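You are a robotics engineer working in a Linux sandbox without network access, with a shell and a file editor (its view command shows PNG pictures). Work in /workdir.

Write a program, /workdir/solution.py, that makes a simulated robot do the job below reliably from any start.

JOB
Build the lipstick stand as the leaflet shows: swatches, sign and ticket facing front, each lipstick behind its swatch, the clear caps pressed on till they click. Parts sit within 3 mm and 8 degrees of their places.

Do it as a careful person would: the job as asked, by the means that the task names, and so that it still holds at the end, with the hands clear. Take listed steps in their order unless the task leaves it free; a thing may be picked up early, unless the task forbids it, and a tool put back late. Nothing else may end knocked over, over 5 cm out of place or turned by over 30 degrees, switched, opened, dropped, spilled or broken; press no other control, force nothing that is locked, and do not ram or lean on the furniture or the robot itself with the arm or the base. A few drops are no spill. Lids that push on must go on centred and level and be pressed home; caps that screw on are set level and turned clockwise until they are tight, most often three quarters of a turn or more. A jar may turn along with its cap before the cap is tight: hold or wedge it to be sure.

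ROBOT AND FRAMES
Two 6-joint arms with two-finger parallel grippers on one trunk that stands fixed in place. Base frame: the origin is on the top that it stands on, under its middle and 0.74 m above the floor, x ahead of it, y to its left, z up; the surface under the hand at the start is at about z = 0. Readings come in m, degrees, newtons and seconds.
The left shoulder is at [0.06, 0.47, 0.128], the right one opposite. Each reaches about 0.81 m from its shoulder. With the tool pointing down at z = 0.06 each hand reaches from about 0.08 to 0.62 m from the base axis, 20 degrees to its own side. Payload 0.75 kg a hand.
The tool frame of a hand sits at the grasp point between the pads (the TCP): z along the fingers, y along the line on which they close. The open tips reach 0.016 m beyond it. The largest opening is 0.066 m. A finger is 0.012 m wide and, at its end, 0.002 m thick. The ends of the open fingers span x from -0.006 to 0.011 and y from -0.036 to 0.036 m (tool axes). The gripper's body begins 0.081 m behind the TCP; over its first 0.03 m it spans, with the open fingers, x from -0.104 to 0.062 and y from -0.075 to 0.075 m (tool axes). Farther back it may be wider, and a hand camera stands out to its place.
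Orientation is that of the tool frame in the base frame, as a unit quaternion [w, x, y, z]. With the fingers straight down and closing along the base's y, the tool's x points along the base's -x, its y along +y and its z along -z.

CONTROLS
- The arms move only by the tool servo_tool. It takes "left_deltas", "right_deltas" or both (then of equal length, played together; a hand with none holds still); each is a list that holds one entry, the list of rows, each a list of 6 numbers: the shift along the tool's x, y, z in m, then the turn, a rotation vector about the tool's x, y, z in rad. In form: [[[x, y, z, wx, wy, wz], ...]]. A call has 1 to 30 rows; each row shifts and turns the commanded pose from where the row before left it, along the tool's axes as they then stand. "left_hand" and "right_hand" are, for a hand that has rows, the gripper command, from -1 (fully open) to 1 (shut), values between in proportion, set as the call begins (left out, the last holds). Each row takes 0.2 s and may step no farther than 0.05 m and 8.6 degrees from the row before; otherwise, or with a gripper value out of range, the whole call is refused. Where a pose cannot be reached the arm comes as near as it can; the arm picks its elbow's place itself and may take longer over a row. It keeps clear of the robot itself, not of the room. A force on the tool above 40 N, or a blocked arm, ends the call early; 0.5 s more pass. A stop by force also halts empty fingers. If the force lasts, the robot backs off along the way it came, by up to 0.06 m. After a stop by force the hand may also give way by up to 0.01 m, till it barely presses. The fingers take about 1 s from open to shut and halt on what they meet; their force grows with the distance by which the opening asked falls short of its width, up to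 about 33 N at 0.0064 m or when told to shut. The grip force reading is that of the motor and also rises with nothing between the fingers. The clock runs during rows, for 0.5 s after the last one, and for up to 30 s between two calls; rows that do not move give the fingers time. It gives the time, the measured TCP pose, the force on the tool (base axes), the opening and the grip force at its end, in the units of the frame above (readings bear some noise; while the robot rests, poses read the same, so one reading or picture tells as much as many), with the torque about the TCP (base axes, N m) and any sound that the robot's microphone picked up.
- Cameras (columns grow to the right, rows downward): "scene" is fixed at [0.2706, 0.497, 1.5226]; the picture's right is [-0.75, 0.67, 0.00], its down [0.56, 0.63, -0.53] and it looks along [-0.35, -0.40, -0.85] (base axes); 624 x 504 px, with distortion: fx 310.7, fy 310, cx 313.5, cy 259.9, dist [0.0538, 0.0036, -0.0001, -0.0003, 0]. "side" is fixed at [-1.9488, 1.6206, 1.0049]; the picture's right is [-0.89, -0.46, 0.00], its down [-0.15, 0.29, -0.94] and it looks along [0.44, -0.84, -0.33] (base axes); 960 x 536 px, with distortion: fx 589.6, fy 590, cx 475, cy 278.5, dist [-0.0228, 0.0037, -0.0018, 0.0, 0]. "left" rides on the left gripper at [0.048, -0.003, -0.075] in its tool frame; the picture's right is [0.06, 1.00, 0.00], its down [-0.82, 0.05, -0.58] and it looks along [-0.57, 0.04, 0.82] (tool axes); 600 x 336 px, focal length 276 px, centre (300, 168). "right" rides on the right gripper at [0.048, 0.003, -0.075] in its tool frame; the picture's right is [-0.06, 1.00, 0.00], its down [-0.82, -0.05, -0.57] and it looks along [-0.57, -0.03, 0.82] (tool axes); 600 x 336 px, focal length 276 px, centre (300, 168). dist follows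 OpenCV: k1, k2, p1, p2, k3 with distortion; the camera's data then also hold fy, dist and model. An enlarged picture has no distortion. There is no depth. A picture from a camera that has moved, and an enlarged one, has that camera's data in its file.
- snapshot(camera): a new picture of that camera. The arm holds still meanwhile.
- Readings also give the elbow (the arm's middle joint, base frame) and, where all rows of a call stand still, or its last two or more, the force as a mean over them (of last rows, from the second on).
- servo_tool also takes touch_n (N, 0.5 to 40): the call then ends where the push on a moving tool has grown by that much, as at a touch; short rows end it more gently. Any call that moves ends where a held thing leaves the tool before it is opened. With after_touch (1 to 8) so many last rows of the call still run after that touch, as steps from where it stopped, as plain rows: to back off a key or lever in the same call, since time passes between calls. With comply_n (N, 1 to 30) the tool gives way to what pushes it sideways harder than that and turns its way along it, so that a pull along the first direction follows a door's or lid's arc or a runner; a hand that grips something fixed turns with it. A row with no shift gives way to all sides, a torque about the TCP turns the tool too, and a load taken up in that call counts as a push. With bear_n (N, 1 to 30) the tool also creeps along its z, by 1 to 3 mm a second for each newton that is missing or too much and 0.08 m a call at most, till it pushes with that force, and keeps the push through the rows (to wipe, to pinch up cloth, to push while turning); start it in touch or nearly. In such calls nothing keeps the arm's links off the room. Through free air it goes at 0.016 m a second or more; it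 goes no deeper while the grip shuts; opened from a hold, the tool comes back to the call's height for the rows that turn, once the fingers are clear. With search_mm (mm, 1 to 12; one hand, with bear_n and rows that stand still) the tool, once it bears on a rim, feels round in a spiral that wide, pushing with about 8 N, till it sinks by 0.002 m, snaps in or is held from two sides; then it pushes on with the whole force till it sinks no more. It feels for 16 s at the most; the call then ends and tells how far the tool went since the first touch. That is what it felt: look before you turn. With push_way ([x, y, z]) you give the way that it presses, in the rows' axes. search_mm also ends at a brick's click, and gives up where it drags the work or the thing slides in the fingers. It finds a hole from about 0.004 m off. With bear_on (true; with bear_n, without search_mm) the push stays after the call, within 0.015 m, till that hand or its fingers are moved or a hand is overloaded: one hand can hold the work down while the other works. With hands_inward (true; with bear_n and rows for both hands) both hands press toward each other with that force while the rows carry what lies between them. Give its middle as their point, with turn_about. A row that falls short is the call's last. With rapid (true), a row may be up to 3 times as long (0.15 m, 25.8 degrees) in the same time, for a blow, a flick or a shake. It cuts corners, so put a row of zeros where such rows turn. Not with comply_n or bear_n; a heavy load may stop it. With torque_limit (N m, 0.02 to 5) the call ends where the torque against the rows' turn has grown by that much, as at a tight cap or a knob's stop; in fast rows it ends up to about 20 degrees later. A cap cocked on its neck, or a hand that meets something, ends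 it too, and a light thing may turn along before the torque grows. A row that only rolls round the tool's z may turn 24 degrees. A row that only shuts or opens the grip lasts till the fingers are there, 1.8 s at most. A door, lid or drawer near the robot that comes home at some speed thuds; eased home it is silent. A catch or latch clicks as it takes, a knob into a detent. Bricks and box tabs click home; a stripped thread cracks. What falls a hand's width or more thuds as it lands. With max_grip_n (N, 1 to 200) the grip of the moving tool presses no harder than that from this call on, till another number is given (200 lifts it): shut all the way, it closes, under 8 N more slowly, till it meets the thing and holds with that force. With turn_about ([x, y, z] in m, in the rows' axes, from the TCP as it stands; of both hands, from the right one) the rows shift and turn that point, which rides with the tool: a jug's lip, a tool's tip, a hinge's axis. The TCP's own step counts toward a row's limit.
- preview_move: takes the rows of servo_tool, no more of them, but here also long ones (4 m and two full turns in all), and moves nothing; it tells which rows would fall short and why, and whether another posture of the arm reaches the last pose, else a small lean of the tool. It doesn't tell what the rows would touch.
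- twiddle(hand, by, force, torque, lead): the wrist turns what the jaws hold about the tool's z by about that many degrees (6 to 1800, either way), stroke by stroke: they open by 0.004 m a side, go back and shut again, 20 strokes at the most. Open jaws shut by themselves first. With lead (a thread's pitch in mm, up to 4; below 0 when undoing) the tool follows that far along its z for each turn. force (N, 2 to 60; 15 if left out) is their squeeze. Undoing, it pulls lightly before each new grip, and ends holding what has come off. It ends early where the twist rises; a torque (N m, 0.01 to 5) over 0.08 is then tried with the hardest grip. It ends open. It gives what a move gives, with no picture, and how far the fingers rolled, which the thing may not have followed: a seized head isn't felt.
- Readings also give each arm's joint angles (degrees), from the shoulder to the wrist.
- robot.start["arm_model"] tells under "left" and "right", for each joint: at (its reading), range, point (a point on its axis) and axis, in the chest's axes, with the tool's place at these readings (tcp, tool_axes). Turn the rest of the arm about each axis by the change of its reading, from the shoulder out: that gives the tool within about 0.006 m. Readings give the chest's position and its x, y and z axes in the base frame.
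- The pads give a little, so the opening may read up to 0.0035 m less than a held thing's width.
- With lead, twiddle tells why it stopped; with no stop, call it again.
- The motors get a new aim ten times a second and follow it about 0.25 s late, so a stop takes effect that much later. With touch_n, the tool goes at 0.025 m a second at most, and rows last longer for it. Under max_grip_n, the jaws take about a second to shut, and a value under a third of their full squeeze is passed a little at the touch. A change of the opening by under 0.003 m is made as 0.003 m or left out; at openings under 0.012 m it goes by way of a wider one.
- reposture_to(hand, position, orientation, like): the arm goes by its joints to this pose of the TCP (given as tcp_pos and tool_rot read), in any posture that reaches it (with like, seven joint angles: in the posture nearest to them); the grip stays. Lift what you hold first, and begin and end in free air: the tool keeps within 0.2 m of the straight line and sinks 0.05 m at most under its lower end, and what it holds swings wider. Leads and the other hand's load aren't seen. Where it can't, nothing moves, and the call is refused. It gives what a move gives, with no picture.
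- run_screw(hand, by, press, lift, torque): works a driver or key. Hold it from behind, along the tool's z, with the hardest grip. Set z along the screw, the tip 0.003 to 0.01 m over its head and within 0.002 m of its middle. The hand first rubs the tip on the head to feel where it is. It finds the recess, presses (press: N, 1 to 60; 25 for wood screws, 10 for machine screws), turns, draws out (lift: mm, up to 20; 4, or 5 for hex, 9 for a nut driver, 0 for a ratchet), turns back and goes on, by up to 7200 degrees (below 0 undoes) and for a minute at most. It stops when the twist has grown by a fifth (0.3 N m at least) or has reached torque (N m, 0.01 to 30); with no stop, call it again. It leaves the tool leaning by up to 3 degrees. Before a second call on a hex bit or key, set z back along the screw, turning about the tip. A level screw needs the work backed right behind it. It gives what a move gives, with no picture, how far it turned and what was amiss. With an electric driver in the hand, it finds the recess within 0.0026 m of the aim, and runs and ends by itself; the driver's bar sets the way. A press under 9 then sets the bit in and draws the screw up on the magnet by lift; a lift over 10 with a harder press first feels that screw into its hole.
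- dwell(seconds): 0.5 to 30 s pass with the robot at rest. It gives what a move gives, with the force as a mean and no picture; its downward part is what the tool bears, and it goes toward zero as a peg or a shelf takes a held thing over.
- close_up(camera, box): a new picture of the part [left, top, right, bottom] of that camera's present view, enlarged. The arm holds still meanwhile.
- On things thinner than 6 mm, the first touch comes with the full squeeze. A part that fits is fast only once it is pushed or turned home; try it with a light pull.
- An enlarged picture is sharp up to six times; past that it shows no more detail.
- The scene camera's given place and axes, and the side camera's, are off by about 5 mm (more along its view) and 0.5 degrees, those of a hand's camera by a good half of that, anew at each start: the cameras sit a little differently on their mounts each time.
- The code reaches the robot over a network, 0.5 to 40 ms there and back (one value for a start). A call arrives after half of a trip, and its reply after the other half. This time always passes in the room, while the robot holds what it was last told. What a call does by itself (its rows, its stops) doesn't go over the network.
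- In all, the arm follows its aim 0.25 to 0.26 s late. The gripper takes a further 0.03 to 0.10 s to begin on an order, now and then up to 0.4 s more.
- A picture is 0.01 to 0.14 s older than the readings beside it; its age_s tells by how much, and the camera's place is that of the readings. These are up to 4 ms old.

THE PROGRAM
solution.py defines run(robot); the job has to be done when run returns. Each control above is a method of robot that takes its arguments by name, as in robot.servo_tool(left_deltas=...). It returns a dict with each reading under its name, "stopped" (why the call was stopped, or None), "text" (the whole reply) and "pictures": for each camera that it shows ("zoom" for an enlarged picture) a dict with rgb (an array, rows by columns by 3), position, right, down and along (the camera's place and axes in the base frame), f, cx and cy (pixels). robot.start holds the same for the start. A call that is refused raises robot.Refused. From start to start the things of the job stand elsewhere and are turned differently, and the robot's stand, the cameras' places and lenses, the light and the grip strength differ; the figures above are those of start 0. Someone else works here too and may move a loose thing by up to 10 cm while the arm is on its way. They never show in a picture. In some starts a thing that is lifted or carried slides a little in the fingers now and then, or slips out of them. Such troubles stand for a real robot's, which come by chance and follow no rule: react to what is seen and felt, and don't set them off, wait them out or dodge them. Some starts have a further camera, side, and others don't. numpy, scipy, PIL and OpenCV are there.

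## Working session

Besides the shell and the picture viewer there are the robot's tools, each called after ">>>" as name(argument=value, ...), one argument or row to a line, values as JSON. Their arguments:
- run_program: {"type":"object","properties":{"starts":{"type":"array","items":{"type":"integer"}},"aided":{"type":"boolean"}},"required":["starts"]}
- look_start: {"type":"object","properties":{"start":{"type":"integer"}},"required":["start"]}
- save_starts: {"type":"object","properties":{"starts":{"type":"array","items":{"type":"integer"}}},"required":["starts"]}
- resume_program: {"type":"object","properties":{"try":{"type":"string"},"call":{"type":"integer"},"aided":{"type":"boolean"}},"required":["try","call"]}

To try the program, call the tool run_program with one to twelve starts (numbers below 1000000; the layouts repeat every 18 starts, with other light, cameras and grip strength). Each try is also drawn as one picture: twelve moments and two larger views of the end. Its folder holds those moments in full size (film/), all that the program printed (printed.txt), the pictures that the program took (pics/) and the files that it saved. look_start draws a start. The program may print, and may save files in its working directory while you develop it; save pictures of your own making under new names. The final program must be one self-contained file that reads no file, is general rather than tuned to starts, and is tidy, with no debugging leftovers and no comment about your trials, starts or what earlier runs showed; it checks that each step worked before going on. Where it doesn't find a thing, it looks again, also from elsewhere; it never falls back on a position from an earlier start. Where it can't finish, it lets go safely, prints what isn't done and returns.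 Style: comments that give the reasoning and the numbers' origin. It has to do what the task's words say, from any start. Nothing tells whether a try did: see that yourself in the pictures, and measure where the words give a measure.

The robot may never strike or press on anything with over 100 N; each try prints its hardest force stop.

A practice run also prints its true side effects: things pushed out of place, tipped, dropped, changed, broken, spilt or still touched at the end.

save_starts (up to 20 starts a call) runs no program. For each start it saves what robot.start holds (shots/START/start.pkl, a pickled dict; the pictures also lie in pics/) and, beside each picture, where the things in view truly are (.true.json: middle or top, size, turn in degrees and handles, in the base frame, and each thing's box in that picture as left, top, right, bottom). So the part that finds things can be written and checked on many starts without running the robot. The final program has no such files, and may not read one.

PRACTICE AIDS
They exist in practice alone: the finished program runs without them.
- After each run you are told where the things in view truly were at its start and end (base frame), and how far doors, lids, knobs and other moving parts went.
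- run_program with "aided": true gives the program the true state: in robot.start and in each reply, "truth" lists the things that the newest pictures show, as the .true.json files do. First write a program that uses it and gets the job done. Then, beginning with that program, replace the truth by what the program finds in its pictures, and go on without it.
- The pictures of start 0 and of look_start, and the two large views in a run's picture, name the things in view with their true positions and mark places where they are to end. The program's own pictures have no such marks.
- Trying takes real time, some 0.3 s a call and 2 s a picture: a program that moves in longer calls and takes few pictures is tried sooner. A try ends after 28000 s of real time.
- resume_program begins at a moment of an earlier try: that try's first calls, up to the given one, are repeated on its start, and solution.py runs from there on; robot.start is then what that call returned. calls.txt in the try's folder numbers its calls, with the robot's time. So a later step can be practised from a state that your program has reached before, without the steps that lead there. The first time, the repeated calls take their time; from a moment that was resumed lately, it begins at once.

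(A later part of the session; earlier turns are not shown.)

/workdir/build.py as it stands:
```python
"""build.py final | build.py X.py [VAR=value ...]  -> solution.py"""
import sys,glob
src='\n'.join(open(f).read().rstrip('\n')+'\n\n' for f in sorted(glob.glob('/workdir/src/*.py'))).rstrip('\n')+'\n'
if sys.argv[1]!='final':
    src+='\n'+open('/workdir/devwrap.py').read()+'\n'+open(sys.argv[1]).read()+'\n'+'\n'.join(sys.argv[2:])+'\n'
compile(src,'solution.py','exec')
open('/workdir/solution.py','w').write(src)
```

```bash
cd /workdir && sed -n 1,290p src/g_job.py
```

```text
# ----------------------------------------------------------------------------------------------
# How each kind of part is held and seated
# ----------------------------------------------------------------------------------------------
class Grip:
    """A way to hold a part: the pinched point, the heading of the hand (0 closes along the part's
    y, with the camera toward -x) and a tilt about the closing line that lowers the camera's side."""

    def __init__(self, point, yaw, tilt, width, cost):
        self.tool = pose(np.array(point) * MM, turn(2, yaw) @ turn(1, -tilt) @ DOWN) @ pose(-PINCH)
        self.width, self.cost = width * MM, cost


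def grips(points, yaws, tilts, width, best_tilt=0, cost=0.0):
    return [Grip(point, yaw, tilt, width, cost + abs(tilt - best_tilt) / 60 + 0.1 * k)
            for k, point in enumerate(points) for yaw in yaws for tilt in tilts]


class Kind:
    """In millimetres: tips are the points that enter the seat first, gates the heights over the seat
    at which they can catch on a rim, and play how far they may be off. A round part may be held at
    any spin about its axis; just to move it, it may also be held by its waist from any side."""

    def __init__(self, grips_, tips, gates, play, waist=None):
        self.grips, self.tips, self.play = grips_, np.array(tips, float) * MM, play * MM
        self.gates, self.clear = np.array(gates) * MM, gates[0] * MM
        self.spins = pose(R=turn(2, np.arange(0, 360, 15) if waist else np.zeros(1)))
        tilts = [*range(-120, 1, 15), *range(75, 121, 15)] if waist else []
        self.other_grips = grips([(0, 0, waist)], (0,), tilts, grips_[0].width / MM)


STEEP, BOTH_ENDS, FOOT = range(-45, 46, 15), [(-PANEL_X, 0, 0), (PANEL_X, 0, 0)], [(0, 0, 0)]
KINDS = {
    PANEL: Kind(grips([(0, 42, 101)], (0, 180), STEEP, 26) + grips([(0, 49, 101)], (90, -90), STEEP, 6, cost=0.2),
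                [(0, -40, -14), (0, 40, -14)], [14], 0.45),
    BAR: Kind(grips([(0, 0, 10)], (0, 180), range(-30, 31, 10), 38)  # off its middle only past an obstacle
              + grips([(x, 0, 10) for x in (20, -20, 40, -40)], (0, 180), (-20, 0, 20), 38, cost=0.8),
              BOTH_ENDS, [14.5], 0.85),
    SIGN: Kind(grips([(0, 0, 75)], (0, 180), STEEP, 3), BOTH_ENDS, [30, 20, 10], 0.7),
    LIPSTICK: Kind(grips([(0, 0, 24)], (0,), range(10, 71, 10), 20, 30), FOOT, [16 - HOLE_FLOOR], 1.0, 22),
    CAP: Kind(grips([(0, 0, 30)], (0,), range(0, 71, 10), 21, 20), FOOT, [68 - COLLAR, 48 - COLLAR], 0.5, 23),
    TICKET: Kind(grips([(0, 0, 31)], (0, 180), STEEP, 3), [(-35, 0, 0), (35, 0, 0)], [TICKET_DEPTH], 0.5),
    CUP: Kind(grips([(0, 0, 31)], (0,), range(0, 71, 10), 35.6, 20), FOOT, [CUP_DEPTH], 0.7, 21),
}
CHAMFER = 0.8 * MM  # every mouth has one, and it draws a part in from that much farther off
CAP_FORCES = range(4, 29, 4)  # newtons; a push fit takes 5 to 25, and the robot stops at 40 with its friction


class Seat:
    """Where a part belongs: at a point of one host, or between the same points of two."""

    def __init__(self, name, shape, hosts, point, fits=lambda part: True):
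        self.name, self.shape, self.hosts, self.point, self.fits = name, shape, hosts, np.array(point) * MM, fits
        self.kind, self.part, self.entered = KINDS[shape], None, False

    def pose(self):
        depth = self.kind.gates[-1] * UP  # a host that leans has to be met at its mouth
        mouths = [place(host.pose(), self.point + depth) for host in self.hosts]
        across = mouths[1] - mouths[0] if len(mouths) == 2 else self.hosts[0].pose()[:3, 0]
        return pose(np.mean(mouths, 0) - depth, turn(2, np.degrees(np.arctan2(across[1], across[0]))))

    def error(self):
        """Sideways offset, height and lean (degrees) of the part's tips against the seat."""
        M = inv(self.pose()) @ self.part.pose()
        off = place(M, self.kind.tips) - self.kind.tips
        return norm(off[:, :2], axis=1).max(), off[:, 2].max(), lean(M)

    def is_down(self):
        """A part that has caught on a rim stands as high as that gate."""
        return self.error()[1] < min(4 * MM, 0.65 * self.kind.gates[-1])

    def is_right(self):
        """The job allows 3 mm and 8 degrees."""
        aside, height, tilt = self.error()
        return self.is_down() and max(aside, -height) < 3 * MM and tilt < 7

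    def suppose(self, plinth):
        """Starts the part's estimate afresh, as sitting here."""
        self.part.put(inv(plinth.pose()) @ self.pose(), spread(1, 1.5), plinth)

    def ends(self):
        """The tips that go to each host, and how much their place against it is in doubt."""
        ends = np.split(place(self.part.pose(), self.kind.tips), len(self.hosts))
        return ends, np.array([doubt(host.filter.between(self.part, host), end) for host, end in zip(self.hosts, ends)])

    def pin(self):
        """Tells the filter that the tips rest on the seat's floor, within the play."""
        for host, tip in zip(itertools.cycle(self.hosts), self.kind.tips):
            at, due = place(self.part.pose(), tip), place(host.pose(), self.point + tip * (len(self.hosts) == 1))
            H = point_motion(self.part.motion() - host.motion(), [at])[0]
            host.filter.observe(H, due - at, [self.kind.play, self.kind.play, 0.3 * MM])


# ----------------------------------------------------------------------------------------------
# Taking a part and seating it
# ----------------------------------------------------------------------------------------------
LOOK_BACK = 60 * MM  # this far back along the fingers, the camera sees the whole part above their tips
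OPEN_TO_TAKE, OPEN_TO_LEAVE = np.array([18, 8]) * MM, 10 * MM  # beyond its width; less next to a neighbour
LIFT = 42 * MM  # which takes any part out of the rack or its seat


def backed(M, distance):
    return M @ pose(-distance * UP)


class Handler(Finder):
    def __init__(self, robot):
        super().__init__(robot)
        self.tried_grips = []

    # -- choosing a grip -----------------------------------------------------------------------
    def ease(self, arm, tools, lift, widths, ignore, slack=0):
        """How easily each of an array of poses is entered along the fingers and left upward, at the best
        of those openings. Slack eases the bounds by so many degrees and millimetres."""
        ways = np.stack([tools, backed(tools, 25 * MM), backed(tools, LOOK_BACK), raised(tools, lift)], -3)
        Q = arm.joints_for(ways)
        room = joint_room(Q).min(-1)
        near, score = room > -slack, np.full(room.shape, -np.inf)
        if near.any():
            entry, ignore = Q[near][:, :3].reshape(-1, 6), [arm.other, GUARD, *ignore]
            tests = [arm.clearance(entry, width, np.zeros((0, 3)), ignore) for width in np.atleast_1d(widths)]
            gap = np.max([np.where(heights > 0, gaps, -1).reshape(-1, 3).min(1) for gaps, heights in tests], 0)
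            guard, _ = arm.clearance(entry[::3], np.min(widths), np.zeros((0, 3)), [None, arm.other, *self.parts])
            fine = 1.5 * np.tanh(room[near] / 15) + 1.5 * np.tanh(gap / (7 * MM)) + np.tanh(guard / (6 * MM))
            score[near] = np.where(gap > (1.5 - slack) * MM, fine - np.abs(entry[::3, 3]) / 200, -np.inf)
        return score

    def ease_at_seat(self, arm, seat, tool, width, ignore=(), slack=0):
        """For each spin of a part that has the tool at that pose in its own frame."""
        return self.ease(arm, seat.pose() @ seat.kind.spins @ tool, seat.kind.clear + 15 * MM, width + OPEN_TO_LEAVE,
                         [seat.part or arm, *ignore], slack)

    def ways(self, seat, poses, ignore=(), slack=0):
        """Each arm and grip that can fill a seat, and how easily from each of those poses at each spin."""
        for arm, grip in itertools.product(self.arms, seat.kind.grips):
            put = self.ease_at_seat(arm, seat, grip.tool, grip.width, ignore, slack).max() - grip.cost
            if put > -np.inf:
                tools = poses[:, None] @ seat.kind.spins @ grip.tool
                yield arm, grip, put + self.ease(arm, tools, LIFT, grip.width + OPEN_TO_TAKE, ignore, slack)

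    def best_allowed(self, options):
        """The best of some scored ways to take a part that the robot allows; those tried before count less."""
        options = [(score - 0.5 * self.tried_grips.count(way[:3]), way) for score, *way in options if score > -np.inf]
        for _, way in sorted(options, key=lambda option: -option[0])[:80]:
            part, arm, grip, spin = way[:4]
            if arm.may(part.pose() @ spin @ grip.tool):
                return way
        return None

    def choose(self, parts, seat, ignore=(), slack=0):
        """The part, arm, grip and spin that are easiest both where the part is and at its seat, if any do."""
        ways = self.ways(seat, np.array([part.pose() for part in parts]), ignore, slack)
        return self.best_allowed((score, part, arm, grip, spin) for arm, grip, scores in ways
                                 for part, by_spin in zip(parts, scores)
                                 for spin, score in zip(seat.kind.spins, by_spin))

    def havens(self, part, resting, seat):
        """Some poses on the free table for a part that rests in that way, and how easily it would go
        on from each to its seat, if that is given."""
        free = spots(WORK_AREA, 0.02)
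        free = free[(self.room(free) > 50 * MM) & (self.rack.distance(free) > 50 * MM)]
        poses = pose(self.rng.choice(free, 80), turn(2, self.rng.uniform(0, 360, 80))) @ resting
        onward = np.full(len(poses), -np.inf if seat else 0.0)
        for _, _, scores in self.ways(seat, poses, [part]) if seat else ():
            onward = np.maximum(onward, scores.max(1))
        best = np.argsort(-onward)[:15]
        return poses[best], onward[best]

    def move_aside(self, part, seat=None):
        """Sets a round part down at a better place; False if no hand can."""
        kind, options = KINDS[part.shape], []
        rests, onward = map(np.concatenate, zip(*(self.havens(part, rest, seat) for rest, _ in part.stock.rests)))
        rests = rests[:, None] @ kind.spins
        for arm, grip in itertools.product(self.arms, kind.grips + kind.other_grips):
            take = self.ease(arm, part.pose() @ kind.spins @ grip.tool, LIFT, grip.width + OPEN_TO_TAKE, [])
            if take.max() > -np.inf:
                leave = onward[:, None] + self.ease(arm, rests @ grip.tool, LIFT, grip.width + OPEN_TO_LEAVE, [part])
                rest = rests.reshape(-1, 4, 4)[leave.argmax()]
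                options += [(score + leave.max(), part, arm, grip, spin, rest) for spin, score in zip(kind.spins, take)]
        way = self.best_allowed(options)
        if way:
            self.take(*way[:4])
            self.set_down(way[1], way[4])
        return bool(way)

    def make_way(self, part, seat):
        """For a part that no hand can take straight to its seat, moves a small neighbour that is in
        the way, or else the part itself; False if neither can be done."""
        small = [other for other in self.loose() if KINDS.get(other.shape) and KINDS[other.shape].other_grips]
        for other in sorted(small, key=lambda one: norm((one.pose() - part.pose())[:3, 3]))[:4]:
            if other is not part and self.choose([part], seat, [other]) and self.move_aside(other):
                return True
        return part in small and self.move_aside(part, seat)

    # -- taking and leaving --------------------------------------------------------------------
    def confirm(self, arm, part):
        """Measures a part with that hand's camera."""
        if part not in self.examine(arm, [part], place(part.pose(), part.shape.corners)):
            raise Gone(part)

    def take(self, part, arm, grip, spin):
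        tips = PINCH + np.outer((-0.5, 0.5), (0, grip.width, 0))
        self.tried_grips.append([part, arm, grip])
        part.hand_to(part.parent, spin)

        def tool():
            return part.pose() @ grip.tool

        arm.claim([tool(), backed(tool(), LOOK_BACK), raised(tool(), LIFT)])
        arm.grip(max(grip.width + OPEN_TO_TAKE, key=lambda width: self.ease(arm, tool()[None], LIFT, width, [], 9)))
        arm.travel(arm.joints_for(backed(tool(), LOOK_BACK)))
        self.confirm(arm, part)
        arm.slide(backed(tool(), 25 * MM))
        arm.settle(arm.joints_for(backed(tool(), 25 * MM)), tips, 1.5 * MM)
        self.confirm(arm, part)
        arm.slide(tool(), pace=6 * MM)
        arm.settle(arm.joints_for(tool()), tips, 0.7 * MM)
        arm.grip(0)
        if not max(-4.5 * MM, -0.7 * grip.width) < arm.width - grip.width < 2 * MM:  # the pads give 3.5 mm
            raise Gone(part)
        part.taken_from = part.pose()
        part.hand_to(arm)
        part.loosen(spread((0.7, 1, 0.7), 1.2), arm.pose() @ pose(PINCH))
        arm.held, arm.held_width, part.sunk, self.clicked = part, arm.width, -1.0, False
        arm.slide(raised(arm.pose(), LIFT), free=False, pace=6 * MM)

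    def let_go(self, arm, parent):
        """Takes the push off, opens and backs away along the fingers."""
        part, arm.held = arm.held, None
        part.hand_to(parent)
        part.loosen(spread(0.7, 1))
        with contextlib.suppress(Stuck):  # the robot stops the first move after a part has slipped out
            arm.play_aims([arm.aim_for(arm.q)])
        arm.grip(arm.held_width + OPEN_TO_LEAVE + MM)
        arm.slide(backed(arm.pose(), LOOK_BACK))

    def set_down(self, arm, M):
        """Leaves the held part at that pose on the table."""
        part = arm.held
        arm.claim([M @ inv(part.local)])
        arm.travel(arm.joints_for(raised(M, LIFT) @ inv(part.local)))
        self.examine(arm, [part], place(part.pose(), part.shape.corners))
        arm.slide(raised(M, 6 * MM) @ inv(part.local), pace=6 * MM)
        arm.slide(raised(M, -1.5 * MM) @ inv(part.local), free=False, pace=2.5 * MM)
        self.let_go(arm, None)
        part.put(M, spread(1.5, 1))

    # -- seating -------------------------------------------------------------------------------
    def inspect(self, arm, seat):
        """Fits a seat's part and hosts to a picture of that hand; returns those that were made out."""
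        return self.examine(arm, [*seat.hosts, seat.part], place(seat.part.pose(), seat.shape.corners))

    def observe(self, arm, seat, tried):
        """The same, from where a free hand best sees the end of the part that is most in doubt."""
        ends, doubts = seat.ends()
        for k in np.argsort(-doubts):
            corners = MM * np.array(list(itertools.product((-15, 15), (-15, 15), (-20, 35))))
            focus = (ends[k][:, None] + corners).reshape(-1, 3)
            if arm.travel_to_any(self.best_views(arm, seat.part, seat.hosts[k], ends[k], focus, tried)):
                tried.append(arm.camera.pose()[:3, 3])
                return self.examine(arm, [*seat.hosts, seat.part], focus)
        return set()

    def align(self, arm, seat, tried, least):
        """Looks from the holding hand, then at least so often from the other, till part and seat are
        known against each other to under a third of what the mouth takes."""
        made_out = self.inspect(arm, seat)
        for looks in range(3):
            if (looks >= least and seat.ends()[1].max() < (seat.kind.play + CHAMFER) / 3.5
                    and made_out >= {seat.part, *seat.hosts} and not seat.part.missed):
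                break
            made_out |= self.observe(arm.other, seat, tried)
        if made_out.isdisjoint(seat.hosts):
            raise Gone(self.plinth)
        if seat.part not in made_out or seat.part.missed:
            self.set_down(arm, seat.part.taken_from)
            raise Gone(seat.part)

    def peck(self, arm, mouth, free):
        """Dips the tips from just over a pose to just under it; False if they land on a rim there."""
        kind = KINDS[arm.held.shape]
        tips = place(arm.held.local, kind.tips)
        tip = tips.mean(0)
        level = place(mouth, tip)[2]
        hover = arm.swung(arm.joints_for(mouth), tip, level + 3 * MM)
        arm.slide(arm.pose(hover), free, pace=4 * MM)
        arm.settle(hover, tips, 0.5 * kind.play, free)
        for dip in (3.5 * MM, 6 * MM):
            arm.follow(np.linspace(arm.q, arm.swung(arm.q, tip, level - dip), 4)[1:], free=False)
            if place(arm.pose(), tip)[2] < level - 2.2 * MM:
                return True
```

```bash
cd /workdir && sed -n 291,560p src/g_job.py
```

```text
        arm.follow([arm.swung(arm.q, tip, level + 5 * MM)], free=False, primed=True)
        return False

    def enter(self, arm, seat, tool):
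        """Passes the gates one by one, after a miss trying a little to either side, and goes down."""
        kind = seat.kind
        for gate in kind.gates:
            free = gate == kind.clear or seat.shape is CAP  # a cap has 2.5 mm round the lipstick's bullet
            aside = unit(np.r_[self.rng.standard_normal(2), 0]) * (kind.play + CHAMFER) * 0.7
            if not any(self.peck(arm, pose(side * aside) @ tool(gate), free) for side in (0, 1, -1)):
                return False
        arm.slide(tool(-MM), free=False, pace=2.5 * MM)
        if seat.shape is not CAP:
            arm.press(seat.part.local[:3, 3], [3])
            self.inspect(arm, seat)
            if not seat.is_down():  # the holding hand sees little of some parts
                self.observe(arm.other, seat, [])
        return seat.is_down()

    def click(self, arm, point):
        """Presses ever harder till a click is heard. A cap goes down 1 mm for that; if the hand sinks
        much farther, it is sliding off the cap, and False is returned."""
        start = place(arm.pose(), point)[2]

        def slid():
            return place(arm.pose(), point)[2] < start - 4 * MM

        with contextlib.suppress(Stuck):  # the robot's own limit on force may end it first
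            arm.press(point, CAP_FORCES, lambda: self.clicked or slid())
        return not slid()

    def put(self, arm, seat):
        part, kind, tried = seat.part, seat.kind, []
        held_as, scores = part.local, self.ease_at_seat(arm, seat, inv(part.local), arm.width, slack=5)
        if scores.max() == -np.inf:
            self.set_down(arm, part.taken_from)
            raise Stuck(f"the {part.name} can't be seated as it is held")

        def tool(height):
            return raised(seat.pose(), height) @ kind.spins[scores.argmax()] @ inv(part.local)

        arm.other.clear_view()
        front = pose(-12 * MM * seat.pose()[:3, 1] * (part.shape is BAR))  # lets the camera see the pegs
        arm.claim([tool(0), tool(kind.clear + 20 * MM)])
        arm.travel(arm.joints_for(front @ tool(kind.clear + 20 * MM)))
        for attempt in range(4):
            arm.slide(front @ tool(kind.clear + 8 * MM))
            self.align(arm, seat, tried, min(attempt, 1))
            if lean(inv(held_as) @ part.local) > 10:
                raise Stuck(f"the {part.name} has turned in the fingers")
            arm.claim([tool(0), backed(tool(0), LOOK_BACK)])
            seat.entered = self.enter(arm, seat, tool) or self.clicked
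            for host in seat.hosts:  # every touch may have shifted them a little
                self.unsettle(host, 0.3)
            if seat.entered:
                held_fast = part.shape is not CAP or self.click(arm, part.local[:3, 3])
                self.let_go(arm, self.plinth)
                return None if held_fast else seat.suppose(self.plinth)
            self.unsettle(part, 0.3)
            rise = np.clip(kind.clear + 8 * MM - seat.error()[1], 5 * MM, 60 * MM)
            arm.slide(raised(arm.pose(), rise), free=False, pace=5 * MM)
        if part.toppled:
            self.set_down(arm, part.taken_from)
            part.hand_to(None, END_FOR_END)
        raise Stuck(f"the {part.name} doesn't go into its place")

    def push_home(self, seat):
        """Presses a cap that slid in the fingers before it clicked, now with the shut fingertips on its top."""
        cap, tip = seat.part, MM * np.array([6, 0, 16])
        holds = np.vstack([seat.kind.spins @ pose(CAP.bounds[1] * UP, turn(1, -tilt) @ DOWN) @ pose(-tip)
                           for tilt in range(0, 41, 10)])
        scores = {arm: self.ease(arm, cap.pose() @ holds, LIFT, 0, [cap]) for arm in self.arms}
        arm = max(scores, key=lambda one: scores[one].max())

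        def tool(height):
            return raised(cap.pose(), height) @ holds[scores[arm].argmax()]

        arm.claim([tool(0), tool(LIFT)])
        arm.grip(0)
        arm.travel(arm.joints_for(tool(30 * MM)))
        self.inspect(arm, seat)
        arm.slide(tool(5 * MM), pace=5 * MM)
        arm.settle(arm.joints_for(tool(5 * MM)), [tip], MM)
        arm.slide(tool(-MM), free=False, pace=2.5 * MM)
        self.click(arm, tip)
        arm.slide(raised(arm.pose(), LIFT), free=False, pace=5 * MM)
        if not self.clicked:
            raise Stuck("the cap doesn't click")

    def sits(self, seat, arm=None):
        """True if a seat's part is seen to sit right, by that hand from where it is or by either from elsewhere."""
        made_out, tried = self.inspect(arm, seat) if arm else set(), []
        for observer in [*self.free_arms(seat.pose()[:3, 3]) * 2, None]:
            # A clear cap may not show against the sign, but one that went over its lipstick stays there.
            seen = seat.part in made_out or seat.shape is CAP and seat.entered and seat.hosts[0] in made_out
            if observer is None or seen and seat.is_right():
                break
            self.unsettle(seat.part, 1)
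            made_out |= self.observe(observer, seat, tried)
        if not seen:
            raise Gone(seat.part)
        return seat.is_right()


# ----------------------------------------------------------------------------------------------
# The job
# ----------------------------------------------------------------------------------------------
class Builder(Handler):
    def __init__(self, robot):
        super().__init__(robot)
        self.done = []

    def colours(self, shape):
        """All known parts of a shape, with their colours read."""
        parts = [part for part in self.parts if part.shape is shape]
        for part in parts:
            if part.colours is None:
                self.read(part)
        return parts

    def ranked(self, shape, paler):
        """A test for the paler, or the darker, of the two bars or cups."""
        def fits(part):
            return part is (max if paler else min)(self.colours(shape), key=lambda one: one.colours.mean())
        return fits

    def matching(self, swatches, number):
        """A test for the lipstick that goes with one of the swatches. Light and shade change the
        brightness more than the hue, and all six are matched together."""
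        def fits(part):
            sticks = self.colours(LIPSTICK)
            gap = swatches[:, None] - np.array([stick.colours[0] for stick in sticks])
            rows, columns = linear_sum_assignment(gap.var(-1) + 0.15 * gap.mean(-1) ** 2)
            return (number, sticks.index(part)) in zip(rows, columns)
        return fits

    def seats(self):
        """The leaflet's steps. The back row comes before the front row, which would be in its way."""
        plinth, names = [self.plinth], ("left", "middle", "right")
        for side in (1, -1):
            yield Seat(f"{names[side + 1]} panel", PANEL, plinth, (side * PANEL_X, PANEL_Y, PLINTH_TOP))
        panels = [seat.part for seat in self.done[1::-1]]
        yield Seat("pale bar", BAR, panels, LOW_STEP, self.ranked(BAR, True))
        yield Seat("dark bar", BAR, panels, HIGH_STEP, self.ranked(BAR, False))
        bars = [seat.part for seat in self.done[3:1:-1]]
        yield Seat("sign", SIGN, panels, NOTCH)
        swatches = np.vstack([bar.colours for bar in bars])
        holes = list(itertools.product(zip(("back", "front"), bars), zip(names, (-HOLE_PITCH, 0, HOLE_PITCH))))
        for k, ((row, bar), (name, x)) in enumerate(holes):
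            yield Seat(f"{row} {name} lipstick", LIPSTICK, [bar], (x, 0, HOLE_FLOOR), self.matching(swatches, k))
        for seat in self.done[5:11]:
            yield Seat(f"cap of the {seat.name}", CAP, [seat.part], (0, 0, COLLAR))
        yield Seat("ticket", TICKET, plinth, (0, TICKET_Y, PLINTH_TOP - TICKET_DEPTH))
        for name, side in (("white cup", -1), ("grey cup", 1)):
            yield Seat(name, CUP, plinth, (side * CUP_X, CUP_Y, PLINTH_TOP - CUP_DEPTH), self.ranked(CUP, side < 0))

    def fetch(self, seat):
        """Takes the part that belongs in a seat, and returns the arm that has it."""
        if any(part.shape is seat.shape for part in self.missing) and (seat.shape is not CAP or not self.loose(CAP)):
            self.take_stock(WORK_AREA)
        self.colours(seat.shape)
        parts = [seat.part] if seat.part and seat.part.parent else list(filter(seat.fits, self.loose(seat.shape)))
        if not parts:
            raise Stuck(f"the {seat.name} is nowhere to be seen")
        for _ in range(4):
            choice = self.choose(parts, seat)
            if choice or not any(self.make_way(part, seat) for part in parts):
                break
        choice = choice or self.choose(parts, seat, slack=3)  # at worst a fingertip nudges a neighbour
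        if not choice:
            for part in set(parts) & set(self.loose()):  # they may have been mistaken, so they are sought anew
                self.strike_off(part)
            raise Stuck(f"no hand can take the {seat.name} to its place")
        seat.part, seat.entered = choice[0], False
        self.take(*choice)
        return choice[1]

    def fill(self, seat):
        """One try at a seat, going on from wherever the last one ended."""
        arm = next((arm for arm in self.arms if arm.held), None)
        if arm and arm.held is not seat.part:
            self.set_down(arm, arm.held.taken_from)
            arm = None
        if arm or not (seat.part and seat.part.parent and self.sits(seat)):
            arm = arm or self.fetch(seat)
            self.put(arm, seat)
            if not self.sits(seat, arm):
                raise Stuck(f"the {seat.name} doesn't sit right")
        if seat.shape is CAP and not self.clicked:
            self.push_home(seat)
        seat.pin()

    def recover(self, trouble, seat):
        """Gets the hands into free air and finds out where things are now."""
        lost = trouble.part if isinstance(trouble, Gone) else None
        for arm in self.arms:
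            if arm.holds():
                arm.retreat(raised(arm.pose(), 25 * MM))
            elif arm.held:
                lost = arm.held
                self.let_go(arm, None)
                if lost is seat.part and seat.error()[0] < 5 * MM:  # it may have dropped into its place
                    seat.suppose(self.plinth)
                    lost = None
            elif min(arm.clearance(arm.q[None])) < MARGIN:
                arm.grip(max(arm.width, 30 * MM))
                arm.retreat(backed(arm.pose(), 40 * MM))
        if lost is not None:
            if lost is seat.part:
                seat.part = None
            self.seek(lost)

    def persist(self, action, seat=None):
        """Does a step, recovering from whatever goes wrong, up to eight times."""
        trouble = None
        for _ in range(8):
            try:
                if trouble:
                    self.recover(trouble, seat)
                return action(seat) if seat else action()
            except Stuck as error:
                print(f"Setback at the {seat.name if seat else 'survey'}: {error}.")
                trouble = error
        raise trouble

    def withdraw(self):
        """Sets down what a hand still holds, where it was taken from or else straight below, and parks."""
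        for arm in self.arms:
            with contextlib.suppress(Stuck):
                if arm.holds():
                    self.set_down(arm, arm.held.taken_from)
            with contextlib.suppress(Stuck):
                while arm.holds() and arm.lower(8 * MM):
                    pass
            if arm.held:
                self.let_go(arm, None)
        for arm in self.arms * 2:
            arm.park()


def run(robot):
    builder, doing = Builder(robot), "finding the parts"
    try:
        builder.persist(builder.survey)
        for seat in builder.seats():
            doing = seat.name
            builder.persist(builder.fill, seat)
            builder.done.append(seat)
        print("The stand is built.")
    except Exception as trouble:  # whatever the cause, the hands have to let go safely
        print(f"Not done: {doing} ({trouble}), nor the leaflet's steps after it.")
    try:
        builder.withdraw()
    except Stuck as trouble:
        print(f"The arms could not withdraw: {trouble}.")
```

```bash
cd /workdir && python build.py final && wc -l solution.py && cp solution.py old/final_ctx11a.py && python -m pyflakes solution.py 2>&1 | head; grep -n "open(\|pickle\|truth\|TODO" solution.py | head
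```

```text
2276 solution.py
python3.13: No module named pyflakes
```

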